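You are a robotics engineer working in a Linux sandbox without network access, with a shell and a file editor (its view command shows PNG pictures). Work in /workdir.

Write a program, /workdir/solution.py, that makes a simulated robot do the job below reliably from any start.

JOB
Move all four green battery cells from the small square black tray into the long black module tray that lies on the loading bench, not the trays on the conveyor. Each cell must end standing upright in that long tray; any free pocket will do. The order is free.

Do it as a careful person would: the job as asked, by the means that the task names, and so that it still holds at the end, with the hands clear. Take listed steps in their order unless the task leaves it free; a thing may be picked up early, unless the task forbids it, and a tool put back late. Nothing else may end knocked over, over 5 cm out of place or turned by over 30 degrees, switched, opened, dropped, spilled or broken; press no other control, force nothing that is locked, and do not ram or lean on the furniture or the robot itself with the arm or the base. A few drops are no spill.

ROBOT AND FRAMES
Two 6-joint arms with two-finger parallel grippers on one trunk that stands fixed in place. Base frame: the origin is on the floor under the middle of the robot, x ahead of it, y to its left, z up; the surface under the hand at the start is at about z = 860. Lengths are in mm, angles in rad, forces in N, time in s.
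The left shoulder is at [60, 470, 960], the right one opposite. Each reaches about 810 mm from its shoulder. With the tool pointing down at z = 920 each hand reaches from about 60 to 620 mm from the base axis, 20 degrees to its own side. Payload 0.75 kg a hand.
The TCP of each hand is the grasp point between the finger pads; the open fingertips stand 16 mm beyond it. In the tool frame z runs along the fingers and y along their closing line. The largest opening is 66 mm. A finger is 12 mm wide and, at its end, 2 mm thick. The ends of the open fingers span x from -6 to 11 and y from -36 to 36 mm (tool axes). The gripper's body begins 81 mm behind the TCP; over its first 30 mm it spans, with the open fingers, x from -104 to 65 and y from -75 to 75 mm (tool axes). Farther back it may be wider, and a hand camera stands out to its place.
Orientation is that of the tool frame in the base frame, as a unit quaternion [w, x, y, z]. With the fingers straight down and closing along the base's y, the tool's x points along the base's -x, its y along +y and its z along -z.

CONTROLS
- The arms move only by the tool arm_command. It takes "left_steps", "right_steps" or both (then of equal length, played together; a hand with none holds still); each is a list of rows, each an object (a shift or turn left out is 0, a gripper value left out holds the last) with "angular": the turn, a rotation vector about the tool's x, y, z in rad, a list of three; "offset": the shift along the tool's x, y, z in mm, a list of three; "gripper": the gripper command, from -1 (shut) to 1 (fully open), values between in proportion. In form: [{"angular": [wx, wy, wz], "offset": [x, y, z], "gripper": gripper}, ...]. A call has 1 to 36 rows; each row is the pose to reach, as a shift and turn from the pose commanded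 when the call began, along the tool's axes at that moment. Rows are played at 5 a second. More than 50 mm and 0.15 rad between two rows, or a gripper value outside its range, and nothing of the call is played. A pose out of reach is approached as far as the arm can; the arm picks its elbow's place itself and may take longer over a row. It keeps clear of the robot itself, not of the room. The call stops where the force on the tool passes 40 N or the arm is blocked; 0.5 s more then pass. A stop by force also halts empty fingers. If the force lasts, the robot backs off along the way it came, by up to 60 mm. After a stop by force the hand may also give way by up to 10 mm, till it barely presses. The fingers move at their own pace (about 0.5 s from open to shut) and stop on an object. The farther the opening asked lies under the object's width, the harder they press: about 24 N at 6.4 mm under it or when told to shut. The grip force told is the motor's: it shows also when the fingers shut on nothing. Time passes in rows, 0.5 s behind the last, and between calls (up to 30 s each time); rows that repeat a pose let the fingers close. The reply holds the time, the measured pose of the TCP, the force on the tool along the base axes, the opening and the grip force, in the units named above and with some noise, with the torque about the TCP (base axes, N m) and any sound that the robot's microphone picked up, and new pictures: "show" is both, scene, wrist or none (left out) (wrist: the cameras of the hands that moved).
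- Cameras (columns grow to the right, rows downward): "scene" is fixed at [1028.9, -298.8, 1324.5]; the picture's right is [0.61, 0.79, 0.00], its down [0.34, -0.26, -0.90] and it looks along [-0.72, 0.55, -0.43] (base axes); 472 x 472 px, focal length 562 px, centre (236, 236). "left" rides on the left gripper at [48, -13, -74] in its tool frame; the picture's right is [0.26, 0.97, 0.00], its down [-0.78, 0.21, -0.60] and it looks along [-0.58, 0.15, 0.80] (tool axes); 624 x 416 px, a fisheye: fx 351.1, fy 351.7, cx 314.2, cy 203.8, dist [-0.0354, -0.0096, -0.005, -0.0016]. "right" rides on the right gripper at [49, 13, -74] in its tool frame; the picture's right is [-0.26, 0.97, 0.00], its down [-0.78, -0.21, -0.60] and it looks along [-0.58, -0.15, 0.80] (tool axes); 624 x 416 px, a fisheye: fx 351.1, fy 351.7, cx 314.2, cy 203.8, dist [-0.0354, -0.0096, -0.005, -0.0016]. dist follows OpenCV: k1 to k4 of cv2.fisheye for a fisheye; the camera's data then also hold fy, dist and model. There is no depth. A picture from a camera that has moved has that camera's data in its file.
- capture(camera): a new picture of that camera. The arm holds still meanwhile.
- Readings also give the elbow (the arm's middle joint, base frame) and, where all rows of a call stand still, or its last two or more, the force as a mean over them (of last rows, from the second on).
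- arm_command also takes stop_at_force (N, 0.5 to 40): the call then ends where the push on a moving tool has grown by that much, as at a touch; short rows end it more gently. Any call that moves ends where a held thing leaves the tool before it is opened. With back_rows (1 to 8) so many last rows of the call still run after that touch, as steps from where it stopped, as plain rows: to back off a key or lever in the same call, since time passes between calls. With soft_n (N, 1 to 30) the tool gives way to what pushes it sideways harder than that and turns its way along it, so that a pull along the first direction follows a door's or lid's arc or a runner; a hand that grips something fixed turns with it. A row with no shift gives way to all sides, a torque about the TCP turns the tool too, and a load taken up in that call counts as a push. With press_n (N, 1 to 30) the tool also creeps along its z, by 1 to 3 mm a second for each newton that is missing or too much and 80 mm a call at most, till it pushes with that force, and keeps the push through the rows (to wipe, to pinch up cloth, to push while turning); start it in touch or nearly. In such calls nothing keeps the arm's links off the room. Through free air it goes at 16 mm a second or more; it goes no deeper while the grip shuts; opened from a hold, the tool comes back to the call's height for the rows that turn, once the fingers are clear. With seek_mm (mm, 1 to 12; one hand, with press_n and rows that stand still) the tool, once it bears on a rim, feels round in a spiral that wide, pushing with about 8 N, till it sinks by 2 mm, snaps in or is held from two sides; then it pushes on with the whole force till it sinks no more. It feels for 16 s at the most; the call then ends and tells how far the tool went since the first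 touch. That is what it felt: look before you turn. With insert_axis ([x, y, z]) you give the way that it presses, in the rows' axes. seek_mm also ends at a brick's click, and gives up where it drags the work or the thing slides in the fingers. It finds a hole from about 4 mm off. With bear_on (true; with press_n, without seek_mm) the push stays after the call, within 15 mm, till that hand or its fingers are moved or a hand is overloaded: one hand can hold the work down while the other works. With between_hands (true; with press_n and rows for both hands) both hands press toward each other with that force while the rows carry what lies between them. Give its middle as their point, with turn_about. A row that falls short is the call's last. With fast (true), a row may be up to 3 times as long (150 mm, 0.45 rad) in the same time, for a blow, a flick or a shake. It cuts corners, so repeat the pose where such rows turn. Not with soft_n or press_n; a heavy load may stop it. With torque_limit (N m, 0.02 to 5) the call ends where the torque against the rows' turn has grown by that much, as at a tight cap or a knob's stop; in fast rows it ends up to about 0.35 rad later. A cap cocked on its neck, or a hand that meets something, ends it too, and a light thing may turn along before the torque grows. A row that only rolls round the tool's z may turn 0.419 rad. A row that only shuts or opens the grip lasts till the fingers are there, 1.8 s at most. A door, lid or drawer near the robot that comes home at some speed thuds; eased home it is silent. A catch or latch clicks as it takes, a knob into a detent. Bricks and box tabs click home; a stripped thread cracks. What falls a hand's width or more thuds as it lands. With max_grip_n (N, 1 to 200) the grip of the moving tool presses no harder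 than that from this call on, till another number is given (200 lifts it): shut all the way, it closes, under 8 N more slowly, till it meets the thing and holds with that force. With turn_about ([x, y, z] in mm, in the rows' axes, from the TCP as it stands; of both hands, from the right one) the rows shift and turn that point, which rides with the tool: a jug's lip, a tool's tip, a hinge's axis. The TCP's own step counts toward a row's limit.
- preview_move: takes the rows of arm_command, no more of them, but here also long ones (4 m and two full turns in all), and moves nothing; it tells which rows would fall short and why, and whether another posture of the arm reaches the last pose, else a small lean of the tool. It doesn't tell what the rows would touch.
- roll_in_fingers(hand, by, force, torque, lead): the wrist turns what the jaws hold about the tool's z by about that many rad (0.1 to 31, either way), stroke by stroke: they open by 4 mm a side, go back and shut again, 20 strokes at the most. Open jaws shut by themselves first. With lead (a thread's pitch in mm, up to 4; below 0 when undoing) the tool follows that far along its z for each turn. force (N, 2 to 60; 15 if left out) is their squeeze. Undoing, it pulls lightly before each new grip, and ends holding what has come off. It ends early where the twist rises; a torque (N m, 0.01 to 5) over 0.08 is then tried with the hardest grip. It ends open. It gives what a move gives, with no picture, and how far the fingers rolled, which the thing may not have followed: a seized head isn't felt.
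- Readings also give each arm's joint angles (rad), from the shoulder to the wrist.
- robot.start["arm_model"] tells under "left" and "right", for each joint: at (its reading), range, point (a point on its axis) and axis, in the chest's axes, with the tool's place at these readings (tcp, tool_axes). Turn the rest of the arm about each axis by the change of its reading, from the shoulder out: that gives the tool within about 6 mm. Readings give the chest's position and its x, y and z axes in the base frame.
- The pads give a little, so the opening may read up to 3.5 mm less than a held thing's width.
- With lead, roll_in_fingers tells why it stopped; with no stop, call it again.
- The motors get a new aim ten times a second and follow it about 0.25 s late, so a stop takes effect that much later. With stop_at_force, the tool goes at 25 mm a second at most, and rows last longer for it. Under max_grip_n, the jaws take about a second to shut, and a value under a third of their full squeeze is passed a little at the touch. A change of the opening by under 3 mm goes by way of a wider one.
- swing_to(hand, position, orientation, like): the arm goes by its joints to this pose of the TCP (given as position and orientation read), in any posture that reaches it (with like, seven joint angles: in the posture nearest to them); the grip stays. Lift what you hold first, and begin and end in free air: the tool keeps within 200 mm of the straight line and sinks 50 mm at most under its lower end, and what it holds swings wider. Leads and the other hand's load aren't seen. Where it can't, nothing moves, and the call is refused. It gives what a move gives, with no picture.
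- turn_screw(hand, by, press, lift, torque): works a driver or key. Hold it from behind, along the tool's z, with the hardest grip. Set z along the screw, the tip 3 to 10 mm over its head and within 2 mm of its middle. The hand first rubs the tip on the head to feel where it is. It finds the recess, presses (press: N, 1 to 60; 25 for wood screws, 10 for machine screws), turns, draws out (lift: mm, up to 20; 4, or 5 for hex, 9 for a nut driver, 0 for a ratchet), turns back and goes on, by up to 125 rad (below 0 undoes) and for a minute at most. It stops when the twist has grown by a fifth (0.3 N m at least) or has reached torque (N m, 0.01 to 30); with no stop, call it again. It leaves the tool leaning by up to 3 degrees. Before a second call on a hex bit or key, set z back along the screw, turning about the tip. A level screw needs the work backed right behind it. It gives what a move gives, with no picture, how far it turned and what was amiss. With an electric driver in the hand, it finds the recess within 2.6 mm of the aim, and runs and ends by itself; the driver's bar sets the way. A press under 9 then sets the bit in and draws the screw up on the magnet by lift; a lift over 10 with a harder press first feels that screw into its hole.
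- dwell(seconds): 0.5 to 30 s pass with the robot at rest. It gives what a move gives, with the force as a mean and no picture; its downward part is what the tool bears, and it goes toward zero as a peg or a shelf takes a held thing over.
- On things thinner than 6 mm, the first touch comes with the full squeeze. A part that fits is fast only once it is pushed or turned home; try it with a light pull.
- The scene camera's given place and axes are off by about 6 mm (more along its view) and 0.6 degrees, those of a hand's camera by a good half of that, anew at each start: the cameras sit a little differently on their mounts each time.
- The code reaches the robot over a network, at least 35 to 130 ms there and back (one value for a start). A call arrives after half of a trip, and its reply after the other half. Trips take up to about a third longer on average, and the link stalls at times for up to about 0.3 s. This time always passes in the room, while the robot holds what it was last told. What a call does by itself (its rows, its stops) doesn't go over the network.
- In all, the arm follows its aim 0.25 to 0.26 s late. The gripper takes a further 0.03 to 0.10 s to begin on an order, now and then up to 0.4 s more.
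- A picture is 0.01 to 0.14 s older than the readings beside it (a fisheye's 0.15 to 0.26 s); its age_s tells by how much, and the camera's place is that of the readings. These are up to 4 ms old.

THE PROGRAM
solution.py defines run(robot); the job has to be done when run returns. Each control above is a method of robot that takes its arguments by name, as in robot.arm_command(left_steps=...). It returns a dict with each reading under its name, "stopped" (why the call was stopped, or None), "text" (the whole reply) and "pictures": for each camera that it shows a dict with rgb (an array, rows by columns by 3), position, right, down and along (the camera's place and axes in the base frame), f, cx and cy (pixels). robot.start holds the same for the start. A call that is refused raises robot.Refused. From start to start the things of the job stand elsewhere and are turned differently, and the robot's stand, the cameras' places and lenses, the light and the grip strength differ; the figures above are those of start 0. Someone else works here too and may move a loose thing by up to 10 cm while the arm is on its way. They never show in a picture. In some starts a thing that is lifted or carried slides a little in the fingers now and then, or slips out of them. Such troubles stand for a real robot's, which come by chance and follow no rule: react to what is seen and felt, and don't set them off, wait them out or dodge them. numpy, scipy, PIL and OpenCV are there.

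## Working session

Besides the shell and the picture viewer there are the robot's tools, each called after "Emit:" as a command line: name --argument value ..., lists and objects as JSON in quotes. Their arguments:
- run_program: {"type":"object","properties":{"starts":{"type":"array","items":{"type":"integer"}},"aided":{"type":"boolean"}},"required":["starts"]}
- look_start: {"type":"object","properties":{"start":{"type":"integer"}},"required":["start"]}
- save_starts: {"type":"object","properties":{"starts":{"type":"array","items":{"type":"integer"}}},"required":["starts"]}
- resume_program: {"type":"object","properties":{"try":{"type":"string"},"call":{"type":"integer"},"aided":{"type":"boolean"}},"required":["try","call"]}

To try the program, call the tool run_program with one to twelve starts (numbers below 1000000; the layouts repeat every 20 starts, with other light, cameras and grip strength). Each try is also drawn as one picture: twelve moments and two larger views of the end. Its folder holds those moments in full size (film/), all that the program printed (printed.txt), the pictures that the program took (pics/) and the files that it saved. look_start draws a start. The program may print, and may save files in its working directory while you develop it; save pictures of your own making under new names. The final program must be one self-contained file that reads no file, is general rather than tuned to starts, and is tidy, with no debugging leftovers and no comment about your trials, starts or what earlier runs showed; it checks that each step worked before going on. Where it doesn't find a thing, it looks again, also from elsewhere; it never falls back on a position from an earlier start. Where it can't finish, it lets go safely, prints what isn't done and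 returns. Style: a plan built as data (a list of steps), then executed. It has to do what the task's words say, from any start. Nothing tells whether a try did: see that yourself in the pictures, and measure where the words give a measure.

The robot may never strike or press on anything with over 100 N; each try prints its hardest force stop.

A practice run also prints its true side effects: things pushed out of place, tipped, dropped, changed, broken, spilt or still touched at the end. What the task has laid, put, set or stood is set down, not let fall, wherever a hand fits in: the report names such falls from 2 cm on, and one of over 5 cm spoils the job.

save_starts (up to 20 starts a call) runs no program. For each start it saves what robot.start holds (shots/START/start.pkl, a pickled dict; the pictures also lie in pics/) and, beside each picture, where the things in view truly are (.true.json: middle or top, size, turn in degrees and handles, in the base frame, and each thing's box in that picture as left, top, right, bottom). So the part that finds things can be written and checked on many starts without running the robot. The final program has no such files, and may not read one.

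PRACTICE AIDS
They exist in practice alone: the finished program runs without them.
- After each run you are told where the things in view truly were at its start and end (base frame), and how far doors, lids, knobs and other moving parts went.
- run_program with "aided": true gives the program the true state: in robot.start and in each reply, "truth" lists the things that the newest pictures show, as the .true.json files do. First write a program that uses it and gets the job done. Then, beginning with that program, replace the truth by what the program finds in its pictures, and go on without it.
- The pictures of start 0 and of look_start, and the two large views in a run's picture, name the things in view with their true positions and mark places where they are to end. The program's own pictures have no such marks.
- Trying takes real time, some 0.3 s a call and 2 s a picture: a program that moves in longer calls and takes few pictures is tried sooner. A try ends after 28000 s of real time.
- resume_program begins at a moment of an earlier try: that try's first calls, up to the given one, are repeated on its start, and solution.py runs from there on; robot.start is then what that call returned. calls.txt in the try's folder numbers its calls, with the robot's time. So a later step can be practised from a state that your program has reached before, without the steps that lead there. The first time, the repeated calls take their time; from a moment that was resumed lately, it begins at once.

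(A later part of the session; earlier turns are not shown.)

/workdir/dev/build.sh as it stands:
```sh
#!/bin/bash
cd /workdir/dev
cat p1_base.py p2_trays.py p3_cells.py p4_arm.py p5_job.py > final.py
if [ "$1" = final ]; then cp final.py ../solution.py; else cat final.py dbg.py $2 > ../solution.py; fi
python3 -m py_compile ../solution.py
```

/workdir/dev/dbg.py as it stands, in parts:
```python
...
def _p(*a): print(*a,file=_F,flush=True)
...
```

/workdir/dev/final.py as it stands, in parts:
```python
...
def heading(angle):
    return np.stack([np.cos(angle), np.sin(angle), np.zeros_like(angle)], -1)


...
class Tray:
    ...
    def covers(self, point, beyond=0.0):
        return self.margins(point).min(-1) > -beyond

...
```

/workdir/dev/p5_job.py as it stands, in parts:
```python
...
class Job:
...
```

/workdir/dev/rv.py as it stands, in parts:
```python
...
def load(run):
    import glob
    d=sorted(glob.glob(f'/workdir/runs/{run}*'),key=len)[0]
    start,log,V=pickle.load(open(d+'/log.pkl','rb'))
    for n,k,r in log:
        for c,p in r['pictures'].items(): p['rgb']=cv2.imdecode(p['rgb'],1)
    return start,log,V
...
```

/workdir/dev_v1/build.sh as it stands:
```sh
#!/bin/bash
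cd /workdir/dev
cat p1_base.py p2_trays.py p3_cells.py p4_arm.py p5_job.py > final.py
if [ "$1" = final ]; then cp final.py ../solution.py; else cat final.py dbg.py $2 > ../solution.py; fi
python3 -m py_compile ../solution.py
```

```bash
cd /workdir/dev; python3 - <<'EOF'
import pickle,numpy as np
L=pickle.load(open('b.pkl','rb'))
for l in L:
    if l[5]>0.9 and l[4]>905: print(l[0],l[1],np.round(l[2:],2))
print()
for l in L:
    if l[6]<0.58: print(l[0],l[1],np.round(l[2:],2))
EOF
```

```text
/017_start1 29 [ 3.2114e+02 -1.6107e+02  9.1262e+02  1.0000e+00  7.4000e-01  9.9100e+01]
/017_start1 31 [ 3.2195e+02 -1.6027e+02  9.1261e+02  1.0000e+00  8.3000e-01  5.0070e+01]
/017_start1 34 [ 3.2106e+02 -1.6056e+02  9.1269e+02  1.0000e+00  7.5000e-01  9.1580e+01]
/017_start1 37 [ 3.2137e+02 -1.6077e+02  9.1277e+02  1.0000e+00  8.3000e-01  3.9640e+01]
/017_start1 39 [ 3.2089e+02 -1.6059e+02  9.1301e+02  1.0000e+00  8.9000e-01  4.2680e+01]
/017_start1 41 [ 3.2066e+02 -1.6055e+02  9.1286e+02  1.0000e+00  8.9000e-01  4.2980e+01]
/017_start5 159 [4.7249e+02 2.5106e+02 9.1259e+02 1.0000e+00 7.9000e-01 8.5750e+01]
/017_start5 161 [4.7393e+02 2.5128e+02 9.1259e+02 1.0000e+00 7.5000e-01 9.9580e+01]
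/017_start9 40 [ 4.2093e+02 -8.2350e+01  9.1249e+02  1.0000e+00  7.2000e-01  2.3750e+02]
016_start14 38 [3.5758e+02 1.0339e+02 9.1250e+02 1.0000e+00 7.0000e-01 1.8595e+02]
/016_start3 20 [ 2.4326e+02 -3.8890e+01  9.1242e+02  1.0000e+00  7.6000e-01  1.6201e+02]
/016_start3 32 [ 2.8843e+02 -1.8763e+02  9.1261e+02  1.0000e+00  8.5000e-01  1.0701e+02]
/016_start3 34 [ 2.8991e+02 -1.8788e+02  9.1256e+02  1.0000e+00  8.6000e-01  1.0506e+02]
/016_start3 37 [ 2.8891e+02 -1.8772e+02  9.1266e+02  1.0000e+00  8.7000e-01  8.9340e+01]
/016_start3 40 [ 2.8943e+02 -1.8806e+02  9.1275e+02  1.0000e+00  8.5000e-01  4.4400e+01]
/016_start3 42 [ 2.8928e+02 -1.8792e+02  9.1289e+02  1.0000e+00  8.9000e-01  4.5930e+01]
/016_start3 44 [ 289.52 -188.02  912.9     1.      0.92   46.21]
/016_start3 46 [ 2.8948e+02 -1.8827e+02  9.1282e+02  1.0000e+00  9.0000e-01  4.6800e+01]
/016_start9 34 [ 5.5950e+02 -2.5207e+02  9.1250e+02  1.0000e+00  5.9000e-01  2.9568e+02]
/016_start9 338 [ 5.5580e+02 -2.0018e+02  9.1239e+02  1.0000e+00  5.8000e-01  3.0890e+01]

/017_start1 37 [ 3.4966e+02 -1.3926e+02  8.9852e+02  1.0000e+00  5.6000e-01  7.5120e+01]
017_start16 4 [3.4720e+02 1.1919e+02 8.9850e+02 1.0000e+00 5.7000e-01 2.5050e+01]
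017_start17 177 [4.5869e+02 2.8130e+02 8.9850e+02 1.0000e+00 5.8000e-01 1.4410e+02]
017_start19 16 [2.3656e+02 1.5050e+01 8.9850e+02 1.0000e+00 5.8000e-01 1.5640e+02]
017_start19 72 [5.0133e+02 2.7693e+02 8.9851e+02 1.0000e+00 5.1000e-01 8.3080e+01]
017_start19 72 [4.2654e+02 2.5427e+02 8.9249e+02 9.9000e-01 5.7000e-01 4.3540e+01]
017_start19 120 [5.6346e+02 2.7737e+02 8.9851e+02 1.0000e+00 5.4000e-01 8.5350e+01]
017_start19 120 [5.0148e+02 2.7780e+02 8.9851e+02 1.0000e+00 4.1000e-01 2.8220e+01]
017_start19 170 [5.1659e+02 2.0810e+02 8.9850e+02 1.0000e+00 5.7000e-01 2.6396e+02]
017_start19 206 [5.6438e+02 2.7746e+02 8.9851e+02 1.0000e+00 5.6000e-01 1.1498e+02]
017_start19 206 [5.1179e+02 2.0440e+02 8.9851e+02 1.0000e+00 5.6000e-01 8.0330e+01]
017_start19 206 [5.0225e+02 2.7745e+02 8.9851e+02 1.0000e+00 5.1000e-01 5.4920e+01]
017_start19 213 [5.0145e+02 2.7670e+02 8.9851e+02 1.0000e+00 5.8000e-01 1.0869e+02]
017_start19 257 [5.0142e+02 2.7679e+02 8.9851e+02 1.0000e+00 5.8000e-01 1.0819e+02]
017_start19 259 [5.0108e+02 2.7713e+02 8.9851e+02 1.0000e+00 5.7000e-01 8.6520e+01]
017_start19 283 [5.0142e+02 2.7687e+02 8.9851e+02 1.0000e+00 5.6000e-01 1.0829e+02]
017_start19 327 [5.6462e+02 2.7730e+02 8.9851e+02 1.0000e+00 5.6000e-01 1.1705e+02]
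017_start19 327 [5.0255e+02 2.7759e+02 8.9851e+02 1.0000e+00 5.6000e-01 5.7320e+01]
017_start19 363 [5.0266e+02 2.7747e+02 8.9851e+02 1.0000e+00 5.4000e-01 5.5850e+01]
017_start19 407 [5.0090e+02 2.7712e+02 8.9851e+02 1.0000e+00 5.5000e-01 8.8820e+01]
017_start19 413 [5.6488e+02 2.7857e+02 8.9851e+02 1.0000e+00 5.6000e-01 1.3345e+02]
017_start19 413 [5.0320e+02 2.7846e+02 8.9851e+02 1.0000e+00 5.5000e-01 7.7720e+01]
/017_start9 35 [ 5.4165e+02 -3.2378e+02  8.8793e+02  6.0000e-02  5.8000e-01  3.3939e+02]
/017_start9 42 [ 2.9977e+02 -7.3190e+01  8.9850e+02  1.0000e+00  5.7000e-01  1.6812e+02]
/016_start9 200 [ 5.9985e+02 -1.6277e+02  8.9850e+02  1.0000e+00  5.6000e-01  1.7458e+02]
/016_start9 242 [ 5.5073e+02 -2.0327e+02  8.9850e+02  1.0000e+00  5.7000e-01  1.3265e+02]
/016_start9 344 [ 5.5047e+02 -2.0285e+02  8.9850e+02  1.0000e+00  5.8000e-01  1.3247e+02]
```

```bash
cd /workdir/dev; ./build.sh dbg
```

```text
(no output)
```

Emit:
run_program --starts '[26,27,28,29,30,31,32,33,34,35,36,37]'

```text
start 26: the program ran to its end; ended at 307 s after 200 calls; force stops 0; side effects: none; picture: runs/018_start26/film.png
truly, at the start (base frame, mm): green battery cell middle [367.0, 91.0, 898.0], turned 180.0 degrees; module tray top [515.0, 30.0, 866.0], turned -180.0 degrees; green battery cell middle [243.0, 91.0, 898.0], turned 180.0 degrees; green battery cell middle [356.0, -31.0, 898.0], turned -180.0 degrees; green battery cell middle [233.0, -32.0, 898.0], turned 180.0 degrees; spare tray middle [310.0, 30.0, 870.0], turned 180.0 degrees; module tray middle [515.0, 30.0, 870.0], turned -180.0 degrees; charger start button middle [655.0, -266.0, 904.0], slid to -0.0 (shut 0.0, open 4.0); marker pen middle [730.0, -100.0, 869.0], turned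 -96.0 degrees; charger mode switch middle [712.0, -279.0, 912.0], turned to 0.0 degrees (shut -60.0, open 60.0)
truly, at the end (base frame, mm): green battery cell middle [478.0, 141.0, 898.0], turned -168.0 degrees; module tray top [515.0, 30.0, 866.0], turned 180.0 degrees; green battery cell middle [468.0, 216.0, 898.0], turned -148.0 degrees; green battery cell middle [479.0, -155.0, 898.0], turned 161.0 degrees; green battery cell middle [469.0, -81.0, 898.0], turned 156.0 degrees; sponge middle [400.0, -870.0, 976.0]
truly, parts that move: charger start button slides from 0 (shut) to 4 (open) mm: -0 at the start, -0 to -0 on the way, -0 at the end; charger mode switch turns from -60 (shut) to 60 (open) degrees: 0 at the start, 0 to 0 on the way, 0 at the end; kitchen scale tare button slides from 0 (shut) to 2 (open) mm: -0 at the start, -0 to -0 on the way, -0 at the end; scan button slides from 0 (shut) to 4 (open) mm: -0 at the start, -0 to -0 on the way, -0 at the end; charger lid turns from 0 (shut) to 100 (open) degrees: 100 at the start, 100 to 100 on the way, 100 at the end; charger left contact pin slides from 0 (shut) to 4 (open) mm: -0 at the start, -0 to -0 on the way, -0 at the end; charger right contact pin slides from 0 (shut) to 4 (open) mm: -0 at the start, -0 to -0 on the way, -0 at the end
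All 4 cells stand in the long tray.

start 27: the program ran to its end; ended at 272 s after 180 calls; force stops 0; side effects: none; picture: runs/018_start27/film.png
truly, at the start (base frame, mm): green battery cell middle [467.0, 176.0, 898.0], turned 180.0 degrees; module tray top [615.0, 115.0, 866.0], turned 180.0 degrees; green battery cell middle [343.0, 176.0, 898.0], turned 180.0 degrees; green battery cell middle [456.0, 53.0, 898.0], turned -180.0 degrees; green battery cell middle [333.0, 53.0, 898.0], turned 180.0 degrees; spare tray middle [410.0, 115.0, 870.0], turned 180.0 degrees; module tray middle [615.0, 115.0, 870.0], turned 180.0 degrees
truly, at the end (base frame, mm): green battery cell middle [569.0, 300.0, 898.0], turned -159.0 degrees; module tray top [615.0, 115.0, 866.0], turned 180.0 degrees; green battery cell middle [558.0, 226.0, 898.0], turned -159.0 degrees; green battery cell middle [620.0, 325.0, 898.0], turned -149.0 degrees; green battery cell middle [548.0, 151.0, 898.0], turned -155.0 degrees; spare tray middle [407.0, 118.0, 870.0], turned -180.0 degrees
truly, parts that move: kitchen scale tare button slides from 0 (shut) to 2 (open) mm: -0 at the start, -0 to -0 on the way, -0 at the end; scan button slides from 0 (shut) to 4 (open) mm: -0 at the start, -0 to -0 on the way, -0 at the end
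All 4 cells stand in the long tray.

start 28: the program ran to its end; ended at 286 s after 188 calls; force stops 0; side effects: none; picture: runs/018_start28/film.png
truly, at the start (base frame, mm): green battery cell middle [417.0, 107.0, 898.0], turned 180.0 degrees; module tray top [565.0, 46.0, 866.0], turned 180.0 degrees; green battery cell middle [293.0, 107.0, 898.0], turned 180.0 degrees; green battery cell middle [406.0, -16.0, 898.0], turned -180.0 degrees; green battery cell middle [283.0, -16.0, 898.0], turned 180.0 degrees; spare tray middle [360.0, 46.0, 870.0], turned 180.0 degrees; module tray middle [565.0, 46.0, 870.0], turned 180.0 degrees; charger start button middle [705.0, -266.0, 904.0], slid to -0.0 (shut 0.0, open 4.0)
truly, at the end (base frame, mm): green battery cell middle [580.0, 231.0, 898.0], turned -162.0 degrees; module tray top [565.0, 46.0, 866.0], turned 180.0 degrees; green battery cell middle [498.0, 82.0, 898.0], turned -164.0 degrees; green battery cell middle [508.0, 157.0, 898.0], turned -161.0 degrees; green battery cell middle [519.0, 231.0, 898.0], turned -149.0 degrees; sponge middle [450.0, -870.0, 976.0]
truly, parts that move: charger start button slides from 0 (shut) to 4 (open) mm: -0 at the start, -0 to -0 on the way, -0 at the end; kitchen scale tare button slides from 0 (shut) to 2 (open) mm: -0 at the start, -0 to -0 on the way, -0 at the end; scan button slides from 0 (shut) to 4 (open) mm: -0 at the start, -0 to -0 on the way, -0 at the end; charger mode switch turns from -60 (shut) to 60 (open) degrees: 0 at the start, 0 to 0 on the way, 0 at the end
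All 4 cells stand in the long tray.

start 29: the program ran to its end; ended at 262 s after 175 calls; force stops 0; side effects: none; picture: runs/018_start29/film.png
truly, at the start (base frame, mm): green battery cell middle [417.0, -70.0, 898.0], turned 180.0 degrees; module tray top [611.0, -67.0, 866.0], turned 180.0 degrees; green battery cell middle [293.0, -70.0, 898.0], turned 180.0 degrees; green battery cell middle [406.0, -193.0, 898.0], turned -180.0 degrees; green battery cell middle [282.0, -193.0, 898.0], turned 180.0 degrees; spare tray middle [360.0, -131.0, 870.0], turned 180.0 degrees; module tray middle [611.0, -67.0, 870.0], turned 180.0 degrees; kitchen scale tare button middle [759.0, 5.0, 879.0], slid to -0.0 (shut 0.0, open 2.0)
truly, at the end (base frame, mm): green battery cell middle [553.0, -103.0, 898.0], turned 160.0 degrees; module tray top [610.0, -67.0, 866.0], turned 179.0 degrees; green battery cell middle [634.0, -252.0, 898.0], turned 139.0 degrees; green battery cell middle [572.0, -252.0, 898.0], turned 162.0 degrees; green battery cell middle [542.0, -178.0, 898.0], turned 156.0 degrees; spare tray middle [359.0, -135.0, 870.0], turned 180.0 degrees; charger start button middle [705.0, -466.0, 904.0], slid to -0.0 (shut 0.0, open 4.0)
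truly, parts that move: kitchen scale tare button slides from 0 (shut) to 2 (open) mm: -0 at the start, -0 to -0 on the way, -0 at the end; charger start button slides from 0 (shut) to 4 (open) mm: -0 at the start, -0 to -0 on the way, -0 at the end; scan button slides from 0 (shut) to 4 (open) mm: -0 at the start, -0 to -0 on the way, -0 at the end; charger mode switch turns from -60 (shut) to 60 (open) degrees: 0 at the start, 0 to 0 on the way, 0 at the end; charger lid turns from 0 (shut) to 100 (open) degrees: 100 at the start, 100 to 100 on the way, 100 at the end; charger left contact pin slides from 0 (shut) to 4 (open) mm: -0 at the start, -0 to -0 on the way, -0 at the end; charger right contact pin slides from 0 (shut) to 4 (open) mm: -0 at the start, -0 to -0 on the way, -0 at the end
All 4 cells stand in the long tray.

start 30: the program ran to its end; ended at 261 s after 183 calls; force stops 0; side effects: none; picture: runs/018_start30/film.png
truly, at the start (base frame, mm): green battery cell middle [367.0, 218.0, 898.0], turned 180.0 degrees; module tray top [536.0, 195.0, 866.0], turned 176.0 degrees; green battery cell middle [243.0, 218.0, 898.0], turned 180.0 degrees; green battery cell middle [356.0, 95.0, 898.0], turned -180.0 degrees; green battery cell middle [233.0, 95.0, 898.0], turned 180.0 degrees; spare tray middle [310.0, 157.0, 870.0], turned 180.0 degrees; module tray middle [536.0, 195.0, 870.0], turned 176.0 degrees; kitchen scale tare button middle [709.0, 105.0, 879.0], slid to -0.0 (shut 0.0, open 2.0); marker pen middle [730.0, -200.0, 869.0], turned -96.0 degrees; scan button middle [782.0, -60.0, 890.0], slid to -0.0 (shut 0.0, open 4.0); code reader middle [787.0, -60.0, 876.0], turned 180.0 degrees
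truly, at the end (base frame, mm): green battery cell middle [495.0, 285.0, 898.0], turned -172.0 degrees; module tray top [536.0, 195.0, 866.0], turned 176.0 degrees; green battery cell middle [524.0, 382.0, 898.0], turned -140.0 degrees; green battery cell middle [501.0, 209.0, 898.0], turned -161.0 degrees; green battery cell middle [562.0, 329.0, 898.0], turned -130.0 degrees; spare tray middle [309.0, 160.0, 870.0], turned 180.0 degrees; charger start button middle [655.0, -366.0, 904.0], slid to -0.0 (shut 0.0, open 4.0); module tray middle [536.0, 195.0, 870.0], turned 176.0 degrees
truly, parts that move: kitchen scale tare button slides from 0 (shut) to 2 (open) mm: -0 at the start, -0 to -0 on the way, -0 at the end; scan button slides from 0 (shut) to 4 (open) mm: -0 at the start, -0 to -0 on the way, -0 at the end; charger start button slides from 0 (shut) to 4 (open) mm: -0 at the start, -0 to -0 on the way, -0 at the end; charger mode switch turns from -60 (shut) to 60 (open) degrees: 0 at the start, 0 to 0 on the way, 0 at the end
All 4 cells stand in the long tray.

start 31: the program ran to its end; ended at 288 s after 183 calls; force stops 0; side effects: none; picture: runs/018_start31/film.png
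truly, at the start (base frame, mm): green battery cell middle [367.0, 72.0, 898.0], turned 180.0 degrees; module tray top [515.0, 11.0, 866.0], turned -180.0 degrees; green battery cell middle [243.0, 72.0, 898.0], turned 180.0 degrees; green battery cell middle [356.0, -50.0, 898.0], turned -180.0 degrees; green battery cell middle [233.0, -51.0, 898.0], turned 180.0 degrees; spare tray middle [310.0, 11.0, 870.0], turned 180.0 degrees; module tray middle [515.0, 11.0, 870.0], turned -180.0 degrees; kitchen scale tare button middle [709.0, 55.0, 879.0], slid to -0.0 (shut 0.0, open 2.0); marker pen middle [730.0, -250.0, 869.0], turned -96.0 degrees
truly, at the end (base frame, mm): green battery cell middle [468.0, 196.0, 898.0], turned -161.0 degrees; module tray top [515.0, 11.0, 866.0], turned 180.0 degrees; green battery cell middle [520.0, 172.0, 898.0], turned -147.0 degrees; green battery cell middle [468.0, -100.0, 898.0], turned 167.0 degrees; green battery cell middle [479.0, -174.0, 898.0], turned 148.0 degrees; charger start button middle [655.0, -416.0, 904.0], slid to -0.0 (shut 0.0, open 4.0); charger mode switch middle [712.0, -429.0, 912.0], turned to 0.0 degrees (shut -60.0, open 60.0)
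truly, parts that move: kitchen scale tare button slides from 0 (shut) to 2 (open) mm: -0 at the start, -0 to -0 on the way, -0 at the end; charger start button slides from 0 (shut) to 4 (open) mm: -0 at the start, -0 to -0 on the way, -0 at the end; charger mode switch turns from -60 (shut) to 60 (open) degrees: 0 at the start, 0 to 0 on the way, 0 at the end; scan button slides from 0 (shut) to 4 (open) mm: -0 at the start, -0 to -0 on the way, -0 at the end; charger lid turns from 0 (shut) to 100 (open) degrees: 100 at the start, 100 to 100 on the way, 100 at the end
All 4 cells stand in the long tray.

start 32: the program ran to its end; ended at 288 s after 190 calls; force stops 0; side effects: none; picture: runs/018_start32/film.png
truly, at the start (base frame, mm): green battery cell middle [399.0, 71.0, 898.0], turned 180.0 degrees; module tray top [547.0, 10.0, 866.0], turned 180.0 degrees; green battery cell middle [275.0, 71.0, 898.0], turned 180.0 degrees; green battery cell middle [388.0, -52.0, 898.0], turned -180.0 degrees; green battery cell middle [265.0, -52.0, 898.0], turned 180.0 degrees; spare tray middle [342.0, 10.0, 870.0], turned 180.0 degrees; module tray middle [547.0, 10.0, 870.0], turned 180.0 degrees; charger start button middle [655.0, -366.0, 904.0], slid to -0.0 (shut 0.0, open 4.0); marker pen middle [730.0, -200.0, 869.0], turned -96.0 degrees
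truly, at the end (base frame, mm): green battery cell middle [501.0, 195.0, 898.0], turned -162.0 degrees; module tray top [547.0, 10.0, 866.0], turned 180.0 degrees; green battery cell middle [511.0, 121.0, 898.0], turned -155.0 degrees; green battery cell middle [511.0, -175.0, 898.0], turned 160.0 degrees; green battery cell middle [480.0, -101.0, 898.0], turned 157.0 degrees; charger start button middle [655.0, -366.0, 904.0], slid to -0.0 (shut 0.0, open 4.0); charger mode switch middle [712.0, -379.0, 912.0], turned to 0.0 degrees (shut -60.0, open 60.0)
truly, parts that move: charger start button slides from 0 (shut) to 4 (open) mm: -0 at the start, -0 to -0 on the way, -0 at the end; charger mode switch turns from -60 (shut) to 60 (open) degrees: 0 at the start, 0 to 0 on the way, 0 at the end; kitchen scale tare button slides from 0 (shut) to 2 (open) mm: -0 at the start, -0 to -0 on the way, -0 at the end; scan button slides from 0 (shut) to 4 (open) mm: -0 at the start, -0 to -0 on the way, -0 at the end; charger lid turns from 0 (shut) to 100 (open) degrees: 100 at the start, 100 to 100 on the way, 100 at the end; charger left contact pin slides from 0 (shut) to 4 (open) mm: -0 at the start, -0 to -0 on the way, -0 at the end
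All 4 cells stand in the long tray.

start 33: the program ran to its end; ended at 261 s after 180 calls; force stops 0; side effects: none; picture: runs/018_start33/film.png
truly, at the start (base frame, mm): green battery cell middle [367.0, 154.0, 898.0], turned 180.0 degrees; module tray top [515.0, 93.0, 866.0], turned 180.0 degrees; green battery cell middle [243.0, 154.0, 898.0], turned 180.0 degrees; green battery cell middle [356.0, 31.0, 898.0], turned -180.0 degrees; green battery cell middle [233.0, 31.0, 898.0], turned 180.0 degrees; spare tray middle [310.0, 93.0, 870.0], turned 180.0 degrees; module tray middle [515.0, 93.0, 870.0], turned 180.0 degrees; kitchen scale tare button middle [709.0, 105.0, 879.0], slid to -0.0 (shut 0.0, open 2.0); marker pen middle [730.0, -200.0, 869.0], turned -96.0 degrees; scan button middle [782.0, -60.0, 890.0], slid to -0.0 (shut 0.0, open 4.0); code reader middle [787.0, -60.0, 876.0], turned 180.0 degrees
truly, at the end (base frame, mm): green battery cell middle [469.0, 278.0, 898.0], turned -159.0 degrees; module tray top [515.0, 93.0, 866.0], turned 180.0 degrees; green battery cell middle [478.0, 204.0, 898.0], turned -150.0 degrees; green battery cell middle [530.0, 278.0, 898.0], turned -146.0 degrees; green battery cell middle [469.0, 129.0, 898.0], turned -149.0 degrees; charger start button middle [655.0, -366.0, 904.0], slid to -0.0 (shut 0.0, open 4.0); spare tray middle [304.0, 100.0, 870.0], turned 180.0 degrees
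truly, parts that move: kitchen scale tare button slides from 0 (shut) to 2 (open) mm: -0 at the start, -0 to -0 on the way, -0 at the end; scan button slides from 0 (shut) to 4 (open) mm: -0 at the start, -0 to -0 on the way, -0 at the end; charger start button slides from 0 (shut) to 4 (open) mm: -0 at the start, -0 to -0 on the way, -0 at the end; charger mode switch turns from -60 (shut) to 60 (open) degrees: 0 at the start, 0 to 0 on the way, 0 at the end
All 4 cells stand in the long tray.

start 34: the program ran to its end; ended at 283 s after 188 calls; force stops 0; side effects: none; picture: runs/018_start34/film.png
truly, at the start (base frame, mm): green battery cell middle [367.0, 95.0, 898.0], turned 180.0 degrees; module tray top [515.0, 34.0, 866.0], turned 180.0 degrees; green battery cell middle [243.0, 95.0, 898.0], turned 180.0 degrees; green battery cell middle [356.0, -28.0, 898.0], turned -180.0 degrees; green battery cell middle [233.0, -28.0, 898.0], turned 180.0 degrees; spare tray middle [310.0, 34.0, 870.0], turned 180.0 degrees; module tray middle [515.0, 34.0, 870.0], turned 180.0 degrees; kitchen scale tare button middle [709.0, 205.0, 879.0], slid to -0.0 (shut 0.0, open 2.0)
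truly, at the end (base frame, mm): green battery cell middle [478.0, 145.0, 898.0], turned -167.0 degrees; module tray top [514.0, 34.0, 866.0], turned -180.0 degrees; green battery cell middle [468.0, 219.0, 898.0], turned -150.0 degrees; green battery cell middle [479.0, -151.0, 898.0], turned 161.0 degrees; green battery cell middle [529.0, 219.0, 898.0], turned -132.0 degrees; sponge middle [400.0, -870.0, 976.0]; charger start button middle [655.0, -266.0, 904.0], slid to -0.0 (shut 0.0, open 4.0)
truly, parts that move: kitchen scale tare button slides from 0 (shut) to 2 (open) mm: -0 at the start, -0 to -0 on the way, -0 at the end; charger start button slides from 0 (shut) to 4 (open) mm: -0 at the start, -0 to -0 on the way, -0 at the end; scan button slides from 0 (shut) to 4 (open) mm: -0 at the start, -0 to -0 on the way, -0 at the end; charger mode switch turns from -60 (shut) to 60 (open) degrees: 0 at the start, 0 to 0 on the way, 0 at the end; charger lid turns from 0 (shut) to 100 (open) degrees: 100 at the start, 100 to 100 on the way, 100 at the end; charger left contact pin slides from 0 (shut) to 4 (open) mm: -0 at the start, -0 to -0 on the way, -0 at the end; charger right contact pin slides from 0 (shut) to 4 (open) mm: -0 at the start, -0 to -0 on the way, -0 at the end
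All 4 cells stand in the long tray.

start 35: the program ran to its end; ended at 293 s after 198 calls; force stops 0; side effects: none; picture: runs/018_start35/film.png
truly, at the start (base frame, mm): green battery cell middle [417.0, 259.0, 898.0], turned 180.0 degrees; module tray top [565.0, 198.0, 866.0], turned 180.0 degrees; green battery cell middle [293.0, 259.0, 898.0], turned 180.0 degrees; green battery cell middle [406.0, 136.0, 898.0], turned -180.0 degrees; green battery cell middle [283.0, 136.0, 898.0], turned 180.0 degrees; spare tray middle [360.0, 198.0, 870.0], turned 180.0 degrees; module tray middle [565.0, 198.0, 870.0], turned 180.0 degrees
truly, at the end (base frame, mm): green battery cell middle [529.0, 309.0, 898.0], turned -169.0 degrees; module tray top [565.0, 198.0, 866.0], turned 180.0 degrees; green battery cell middle [519.0, 383.0, 898.0], turned -147.0 degrees; green battery cell middle [581.0, 383.0, 898.0], turned -144.0 degrees; green battery cell middle [519.0, 235.0, 898.0], turned -149.0 degrees; spare tray middle [358.0, 200.0, 870.0], turned -180.0 degrees; module tray middle [565.0, 198.0, 870.0], turned 180.0 degrees; sponge middle [450.0, -870.0, 976.0]
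truly, parts that move: kitchen scale tare button slides from 0 (shut) to 2 (open) mm: -0 at the start, -0 to -0 on the way, -0 at the end; scan button slides from 0 (shut) to 4 (open) mm: -0 at the start, -0 to -0 on the way, -0 at the end
All 4 cells stand in the long tray.

start 36: the program ran to its end; ended at 298 s after 203 calls; force stops 0; side effects: none; picture: runs/018_start36/film.png
truly, at the start (base frame, mm): green battery cell middle [467.0, 124.0, 898.0], turned 180.0 degrees; module tray top [615.0, 63.0, 866.0], turned -180.0 degrees; green battery cell middle [343.0, 124.0, 898.0], turned 180.0 degrees; green battery cell middle [456.0, 2.0, 898.0], turned -180.0 degrees; green battery cell middle [333.0, 1.0, 898.0], turned 180.0 degrees; spare tray middle [410.0, 63.0, 870.0], turned 180.0 degrees; module tray middle [615.0, 63.0, 870.0], turned -180.0 degrees
truly, at the end (base frame, mm): green battery cell middle [558.0, 175.0, 898.0], turned -171.0 degrees; module tray top [615.0, 63.0, 866.0], turned 180.0 degrees; green battery cell middle [548.0, 249.0, 898.0], turned -155.0 degrees; green battery cell middle [548.0, 101.0, 898.0], turned -168.0 degrees; green battery cell middle [620.0, 224.0, 898.0], turned -144.0 degrees
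truly, parts that move: kitchen scale tare button slides from 0 (shut) to 2 (open) mm: -0 at the start, -0 to -0 on the way, -0 at the end; scan button slides from 0 (shut) to 4 (open) mm: -0 at the start, -0 to -0 on the way, -0 at the end
All 4 cells stand in the long tray.

start 37: the program ran to its end; ended at 292 s after 192 calls; force stops 0; side effects: none; picture: runs/018_start37/film.png
truly, at the start (base frame, mm): green battery cell middle [335.0, 121.0, 898.0], turned 180.0 degrees; module tray top [504.0, 86.0, 866.0], turned -179.0 degrees; green battery cell middle [211.0, 121.0, 898.0], turned 180.0 degrees; green battery cell middle [324.0, -1.0, 898.0], turned -180.0 degrees; green battery cell middle [201.0, -2.0, 898.0], turned 180.0 degrees; spare tray middle [278.0, 60.0, 870.0], turned 180.0 degrees; module tray middle [504.0, 86.0, 870.0], turned -179.0 degrees; kitchen scale tare button middle [709.0, 155.0, 879.0], slid to -0.0 (shut 0.0, open 2.0)
truly, at the end (base frame, mm): green battery cell middle [537.0, 272.0, 898.0], turned -152.0 degrees; module tray top [504.0, 86.0, 866.0], turned -179.0 degrees; green battery cell middle [478.0, 122.0, 898.0], turned -152.0 degrees; green battery cell middle [466.0, 197.0, 898.0], turned -155.0 degrees; green battery cell middle [476.0, 271.0, 898.0], turned -132.0 degrees
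truly, parts that move: kitchen scale tare button slides from 0 (shut) to 2 (open) mm: -0 at the start, -0 to -0 on the way, -0 at the end; charger start button slides from 0 (shut) to 4 (open) mm: -0 at the start, -0 to -0 on the way, -0 at the end; scan button slides from 0 (shut) to 4 (open) mm: -0 at the start, -0 to -0 on the way, -0 at the end
All 4 cells stand in the long tray.
```

```bash
cd /workdir/dev; awk 'length>120 {print FILENAME": "FNR": "length}' p[1-5]_*.py; cat > x_stale.py <<'EOF'

# test only: what is remembered is shifted, as if the trays had been moved since
def _shift(s,kind,steps=()):
    rng=s.__dict__.setdefault('rng',np.random.default_rng(int(abs(s.robot.start['left_wrist_force'][0]*1000+s.robot.start['right_position'][1]*77))))
    d=rng.uniform(60,100)*heading(rng.uniform(0,6.28)); t=s.trays.get(kind)
    if t is None: return
    for st in steps:
        if st.place is not None and t.covers(st.place): st.place=st.place+d
    s.taken=[p+d if t.covers(p) else p for p in s.taken]
    s.trays[kind]=Tray(kind,t.yaw,t.pockets+d); _p('TEST SHIFT',kind,d)
_ex=Job.execute
def _ex2(s,steps):
    for i,st in enumerate(steps):
        n=s.__dict__.setdefault('cnt',{}); n[st.action]=n.get(st.action,0)+1
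        if st.action=='find' and n['find'] in (1,3): _shift(s,'square',steps[i:])
        if st.action=='carry' and n['carry'] in (2,4): _shift(s,'long')
        _ex(s,[st])
Job.execute=_ex2
EOF
./build.sh dbg x_stale.py
```

```text
p1_base.py: 114: 130
p2_trays.py: 42: 123
p2_trays.py: 105: 130
p2_trays.py: 156: 123
p2_trays.py: 158: 121
p2_trays.py: 177: 127
p2_trays.py: 180: 123
p3_cells.py: 70: 127
p3_cells.py: 124: 126
p3_cells.py: 155: 121
p3_cells.py: 157: 127
p3_cells.py: 161: 124
p3_cells.py: 191: 122
p3_cells.py: 211: 123
p3_cells.py: 219: 123
p4_arm.py: 21: 122
p4_arm.py: 262: 123
p5_job.py: 61: 122
p5_job.py: 167: 124
p5_job.py: 282: 128
p5_job.py: 360: 123
```

Emit:
run_program --starts '[0,2,7,9,10,11,16,18]'

```text
start 0: the program ran to its end; ended at 357 s after 229 calls; force stops 0; side effects: none; picture: runs/019_start0/film.png
truly, at the start (base frame, mm): green battery cell middle [400.0, 171.0, 898.0], turned 180.0 degrees; module tray top [548.0, 110.0, 866.0], turned 180.0 degrees; green battery cell middle [276.0, 171.0, 898.0], turned 180.0 degrees; green battery cell middle [389.0, 48.0, 898.0], turned -180.0 degrees; green battery cell middle [266.0, 48.0, 898.0], turned 180.0 degrees; spare tray middle [343.0, 110.0, 870.0], turned 180.0 degrees; module tray middle [548.0, 110.0, 870.0], turned 180.0 degrees; kitchen scale tare button middle [709.0, 205.0, 879.0], slid to -0.0 (shut 0.0, open 2.0)
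truly, at the end (base frame, mm): green battery cell middle [561.0, 197.0, 898.0], turned -167.0 degrees; module tray top [546.0, 110.0, 866.0], turned -180.0 degrees; green battery cell middle [571.0, 271.0, 898.0], turned -144.0 degrees; green battery cell middle [500.0, 295.0, 898.0], turned -154.0 degrees; green battery cell middle [509.0, 221.0, 898.0], turned -146.0 degrees; spare tray middle [340.0, 114.0, 870.0], turned 180.0 degrees; sponge middle [400.0, -870.0, 976.0]
truly, parts that move: kitchen scale tare button slides from 0 (shut) to 2 (open) mm: -0 at the start, -0 to -0 on the way, -0 at the end; charger start button slides from 0 (shut) to 4 (open) mm: -0 at the start, -0 to -0 on the way, -0 at the end; scan button slides from 0 (shut) to 4 (open) mm: -0 at the start, -0 to -0 on the way, -0 at the end; charger mode switch turns from -60 (shut) to 60 (open) degrees: 0 at the start, 0 to 0 on the way, 0 at the end
Trouble: no cell to be moved is near [403. -48. 898.]
All 4 cells stand in the long tray.

start 2: the program ran to its end; ended at 275 s after 180 calls; force stops 0; side effects: none; picture: runs/019_start2/film.png
truly, at the start (base frame, mm): green battery cell middle [367.0, 260.0, 898.0], turned 180.0 degrees; module tray top [515.0, 199.0, 866.0], turned -180.0 degrees; green battery cell middle [243.0, 260.0, 898.0], turned 180.0 degrees; green battery cell middle [356.0, 138.0, 898.0], turned -180.0 degrees; green battery cell middle [233.0, 137.0, 898.0], turned 180.0 degrees; spare tray middle [310.0, 199.0, 870.0], turned 180.0 degrees; module tray middle [515.0, 199.0, 870.0], turned -180.0 degrees
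truly, at the end (base frame, mm): green battery cell middle [469.0, 137.0, 898.0], turned 171.0 degrees; module tray top [515.0, 199.0, 866.0], turned -180.0 degrees; green battery cell middle [469.0, 384.0, 898.0], turned -144.0 degrees; green battery cell middle [468.0, 236.0, 898.0], turned -165.0 degrees; green battery cell middle [510.0, 286.0, 898.0], turned -141.0 degrees; spare tray middle [305.0, 201.0, 870.0], turned 179.0 degrees; module tray middle [515.0, 199.0, 870.0], turned -180.0 degrees; charger start button middle [655.0, -316.0, 904.0], slid to -0.0 (shut 0.0, open 4.0)
truly, parts that move: charger start button slides from 0 (shut) to 4 (open) mm: -0 at the start, -0 to -0 on the way, -0 at the end; kitchen scale tare button slides from 0 (shut) to 2 (open) mm: -0 at the start, -0 to -0 on the way, -0 at the end; scan button slides from 0 (shut) to 4 (open) mm: -0 at the start, -0 to -0 on the way, -0 at the end
Trouble: no free pocket of the long tray is in sight and reach
All 4 cells stand in the long tray.

start 7: the program ran to its end; ended at 387 s after 241 calls; force stops 0; side effects: none; picture: runs/019_start7/film.png
truly, at the start (base frame, mm): green battery cell middle [467.0, 176.0, 898.0], turned 180.0 degrees; module tray top [615.0, 115.0, 866.0], turned 180.0 degrees; green battery cell middle [343.0, 176.0, 898.0], turned 180.0 degrees; green battery cell middle [456.0, 53.0, 898.0], turned -180.0 degrees; green battery cell middle [333.0, 53.0, 898.0], turned 180.0 degrees; spare tray middle [410.0, 115.0, 870.0], turned 180.0 degrees; module tray middle [615.0, 115.0, 870.0], turned 180.0 degrees
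truly, at the end (base frame, mm): green battery cell middle [566.0, 302.0, 898.0], turned -162.0 degrees; module tray top [612.0, 116.0, 866.0], turned 180.0 degrees; green battery cell middle [555.0, 227.0, 898.0], turned -79.0 degrees; green battery cell middle [628.0, 301.0, 898.0], turned -150.0 degrees; green battery cell middle [545.0, 154.0, 898.0], turned -155.0 degrees; spare tray middle [408.0, 117.0, 870.0], turned 179.0 degrees
truly, parts that move: kitchen scale tare button slides from 0 (shut) to 2 (open) mm: -0 at the start, -0 to -0 on the way, -0 at the end; scan button slides from 0 (shut) to 4 (open) mm: -0 at the start, -0 to -0 on the way, -0 at the end
Trouble: no free pocket of the long tray is in sight and reach
Trouble: no free pocket of the long tray is in sight and reach
Trouble: no free pocket of the long tray is in sight and reach
All 4 cells stand in the long tray.

start 9: the program ran to its end; ended at 312 s after 199 calls; force stops 0; side effects: none; picture: runs/019_start9/film.png
truly, at the start (base frame, mm): green battery cell middle [417.0, -70.0, 898.0], turned 180.0 degrees; module tray top [611.0, -67.0, 866.0], turned 180.0 degrees; green battery cell middle [293.0, -70.0, 898.0], turned 180.0 degrees; green battery cell middle [406.0, -193.0, 898.0], turned -180.0 degrees; green battery cell middle [282.0, -193.0, 898.0], turned 180.0 degrees; spare tray middle [360.0, -131.0, 870.0], turned 180.0 degrees; module tray middle [611.0, -67.0, 870.0], turned 180.0 degrees
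truly, at the end (base frame, mm): green battery cell middle [554.0, -104.0, 898.0], turned 173.0 degrees; module tray top [611.0, -67.0, 866.0], turned 180.0 degrees; green battery cell middle [635.0, -252.0, 898.0], turned 140.0 degrees; green battery cell middle [573.0, -252.0, 898.0], turned 162.0 degrees; green battery cell middle [543.0, -178.0, 898.0], turned 155.0 degrees; spare tray middle [358.0, -134.0, 870.0], turned -180.0 degrees; charger start button middle [705.0, -466.0, 904.0], slid to -0.0 (shut 0.0, open 4.0)
truly, parts that move: charger start button slides from 0 (shut) to 4 (open) mm: -0 at the start, -0 to -0 on the way, -0 at the end; charger mode switch turns from -60 (shut) to 60 (open) degrees: 0 at the start, 0 to 0 on the way, 0 at the end; scan button slides from 0 (shut) to 4 (open) mm: -0 at the start, -0 to -0 on the way, -0 at the end; kitchen scale tare button slides from 0 (shut) to 2 (open) mm: -0 at the start, -0 to -0 on the way, -0 at the end; charger lid turns from 0 (shut) to 100 (open) degrees: 100 at the start, 100 to 100 on the way, 100 at the end; charger left contact pin slides from 0 (shut) to 4 (open) mm: -0 at the start, -0 to -0 on the way, -0 at the end; charger right contact pin slides from 0 (shut) to 4 (open) mm: -0 at the start, -0 to -0 on the way, -0 at the end
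Trouble: no free pocket of the long tray is in sight and reach
Trouble: no free pocket of the long tray is in sight and reach
All 4 cells stand in the long tray.

start 10: the program ran to its end; ended at 293 s after 193 calls; force stops 0; side effects: none; picture: runs/019_start10/film.png
truly, at the start (base frame, mm): green battery cell middle [367.0, 218.0, 898.0], turned 180.0 degrees; module tray top [536.0, 195.0, 866.0], turned 176.0 degrees; green battery cell middle [243.0, 218.0, 898.0], turned 180.0 degrees; green battery cell middle [356.0, 96.0, 898.0], turned -180.0 degrees; green battery cell middle [233.0, 95.0, 898.0], turned 180.0 degrees; spare tray middle [310.0, 157.0, 870.0], turned 180.0 degrees; charger start button middle [655.0, -366.0, 904.0], slid to -0.0 (shut 0.0, open 4.0); module tray middle [536.0, 195.0, 870.0], turned 176.0 degrees; charger mode switch middle [712.0, -379.0, 912.0], turned to 0.0 degrees (shut -60.0, open 60.0); charger lid middle [767.0, -475.0, 1004.0], turned to 100.0 degrees (shut 0.0, open 100.0)
truly, at the end (base frame, mm): green battery cell middle [503.0, 384.0, 898.0], turned -154.0 degrees; module tray top [536.0, 195.0, 866.0], turned 176.0 degrees; green battery cell middle [500.0, 209.0, 898.0], turned -161.0 degrees; green battery cell middle [496.0, 284.0, 898.0], turned -152.0 degrees; green battery cell middle [540.0, 331.0, 898.0], turned -133.0 degrees; spare tray middle [308.0, 159.0, 870.0], turned 180.0 degrees; charger start button middle [655.0, -366.0, 904.0], slid to -0.0 (shut 0.0, open 4.0); module tray middle [536.0, 195.0, 870.0], turned 176.0 degrees
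truly, parts that move: charger start button slides from 0 (shut) to 4 (open) mm: -0 at the start, -0 to -0 on the way, -0 at the end; charger mode switch turns from -60 (shut) to 60 (open) degrees: 0 at the start, 0 to 0 on the way, 0 at the end; charger lid turns from 0 (shut) to 100 (open) degrees: 100 at the start, 100 to 100 on the way, 100 at the end; kitchen scale tare button slides from 0 (shut) to 2 (open) mm: -0 at the start, -0 to -0 on the way, -0 at the end; tester contact pin slides from 0 (shut) to 4 (open) mm: -0 at the start, -0 to -0 on the way, -0 at the end; scan button slides from 0 (shut) to 4 (open) mm: -0 at the start, -0 to -0 on the way, -0 at the end
Trouble: no free pocket of the long tray is in sight and reach
Trouble: another cell is too near the pocket
All 4 cells stand in the long tray.

start 11: the program ran to its end; ended at 329 s after 202 calls; force stops 0; side effects: none; picture: runs/019_start11/film.png
truly, at the start (base frame, mm): green battery cell middle [367.0, 72.0, 898.0], turned 180.0 degrees; module tray top [515.0, 11.0, 866.0], turned 180.0 degrees; green battery cell middle [243.0, 72.0, 898.0], turned 180.0 degrees; green battery cell middle [356.0, -51.0, 898.0], turned -180.0 degrees; green battery cell middle [233.0, -51.0, 898.0], turned 180.0 degrees; spare tray middle [310.0, 11.0, 870.0], turned 180.0 degrees; module tray middle [515.0, 11.0, 870.0], turned 180.0 degrees; kitchen scale tare button middle [709.0, 55.0, 879.0], slid to -0.0 (shut 0.0, open 2.0); marker pen middle [730.0, -250.0, 869.0], turned -96.0 degrees
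truly, at the end (base frame, mm): green battery cell middle [469.0, 196.0, 898.0], turned -161.0 degrees; module tray top [515.0, 11.0, 866.0], turned 180.0 degrees; green battery cell middle [531.0, 196.0, 898.0], turned -144.0 degrees; green battery cell middle [469.0, -100.0, 898.0], turned 167.0 degrees; green battery cell middle [479.0, 122.0, 898.0], turned -148.0 degrees; charger start button middle [655.0, -416.0, 904.0], slid to -0.0 (shut 0.0, open 4.0); charger mode switch middle [712.0, -429.0, 912.0], turned to 0.0 degrees (shut -60.0, open 60.0)
truly, parts that move: kitchen scale tare button slides from 0 (shut) to 2 (open) mm: -0 at the start, -0 to -0 on the way, -0 at the end; charger mode switch turns from -60 (shut) to 60 (open) degrees: 0 at the start, 0 to 0 on the way, 0 at the end; charger start button slides from 0 (shut) to 4 (open) mm: -0 at the start, -0 to -0 on the way, -0 at the end; scan button slides from 0 (shut) to 4 (open) mm: -0 at the start, -0 to -0 on the way, -0 at the end
Trouble: no cell to be moved is near [337. 152. 899.]
All 4 cells stand in the long tray.

start 16: the program ran to its end; ended at 270 s after 180 calls; force stops 0; side effects: none; picture: runs/019_start16/film.png
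truly, at the start (base frame, mm): green battery cell middle [467.0, 124.0, 898.0], turned 180.0 degrees; module tray top [615.0, 63.0, 866.0], turned -180.0 degrees; green battery cell middle [343.0, 124.0, 898.0], turned 180.0 degrees; green battery cell middle [456.0, 2.0, 898.0], turned -180.0 degrees; green battery cell middle [333.0, 1.0, 898.0], turned 180.0 degrees; spare tray middle [410.0, 63.0, 870.0], turned 180.0 degrees; module tray middle [615.0, 63.0, 870.0], turned -180.0 degrees
truly, at the end (base frame, mm): green battery cell middle [559.0, 175.0, 898.0], turned -171.0 degrees; module tray top [615.0, 63.0, 866.0], turned 180.0 degrees; green battery cell middle [548.0, 249.0, 898.0], turned -155.0 degrees; green battery cell middle [610.0, 249.0, 898.0], turned -153.0 degrees; green battery cell middle [548.0, 101.0, 898.0], turned -154.0 degrees
truly, parts that move: kitchen scale tare button slides from 0 (shut) to 2 (open) mm: -0 at the start, -0 to -0 on the way, -0 at the end; scan button slides from 0 (shut) to 4 (open) mm: -0 at the start, -0 to -0 on the way, -0 at the end
Trouble: no free pocket of the long tray is in sight and reach
Trouble: no free pocket of the long tray is in sight and reach
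All 4 cells stand in the long tray.

start 18: the program ran to its end; ended at 413 s after 258 calls; force stops 0; side effects: none; picture: runs/019_start18/film.png
truly, at the start (base frame, mm): green battery cell middle [409.0, 21.0, 898.0], turned 180.0 degrees; module tray top [557.0, -40.0, 866.0], turned 180.0 degrees; green battery cell middle [285.0, 21.0, 898.0], turned 180.0 degrees; green battery cell middle [398.0, -102.0, 898.0], turned -180.0 degrees; green battery cell middle [275.0, -102.0, 898.0], turned 180.0 degrees; spare tray middle [352.0, -40.0, 870.0], turned 180.0 degrees; module tray middle [557.0, -40.0, 870.0], turned 180.0 degrees
truly, at the end (base frame, mm): green battery cell middle [511.0, 145.0, 898.0], turned -89.0 degrees; module tray top [557.0, -40.0, 866.0], turned 180.0 degrees; green battery cell middle [583.0, -225.0, 898.0], turned 139.0 degrees; green battery cell middle [531.0, -152.0, 898.0], turned 167.0 degrees; green battery cell middle [521.0, -225.0, 898.0], turned 148.0 degrees; charger start button middle [655.0, -416.0, 904.0], slid to -0.0 (shut 0.0, open 4.0); charger mode switch middle [712.0, -429.0, 912.0], turned to 0.0 degrees (shut -60.0, open 60.0)
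truly, parts that move: charger start button slides from 0 (shut) to 4 (open) mm: -0 at the start, -0 to -0 on the way, -0 at the end; charger mode switch turns from -60 (shut) to 60 (open) degrees: 0 at the start, 0 to 0 on the way, 0 at the end; charger lid turns from 0 (shut) to 100 (open) degrees: 100 at the start, 100 to 100 on the way, 100 at the end; scan button slides from 0 (shut) to 4 (open) mm: -0 at the start, -0 to -0 on the way, -0 at the end; kitchen scale tare button slides from 0 (shut) to 2 (open) mm: -0 at the start, -0 to -0 on the way, -0 at the end; charger left contact pin slides from 0 (shut) to 4 (open) mm: -0 at the start, -0 to -0 on the way, -0 at the end; tester contact lid turns from 0 (shut) to 100 (open) degrees: 100 at the start, 100 to 100 on the way, 100 at the end; tester contact pin slides from 0 (shut) to 4 (open) mm: -0 at the start, -0 to -0 on the way, -0 at the end
Trouble: no free pocket of the long tray is in sight and reach
Trouble: no free pocket of the long tray is in sight and reach
Trouble: no free pocket of the long tray is in sight and reach
Trouble: no free pocket of the long tray is in sight and reach
All 4 cells stand in the long tray.
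```

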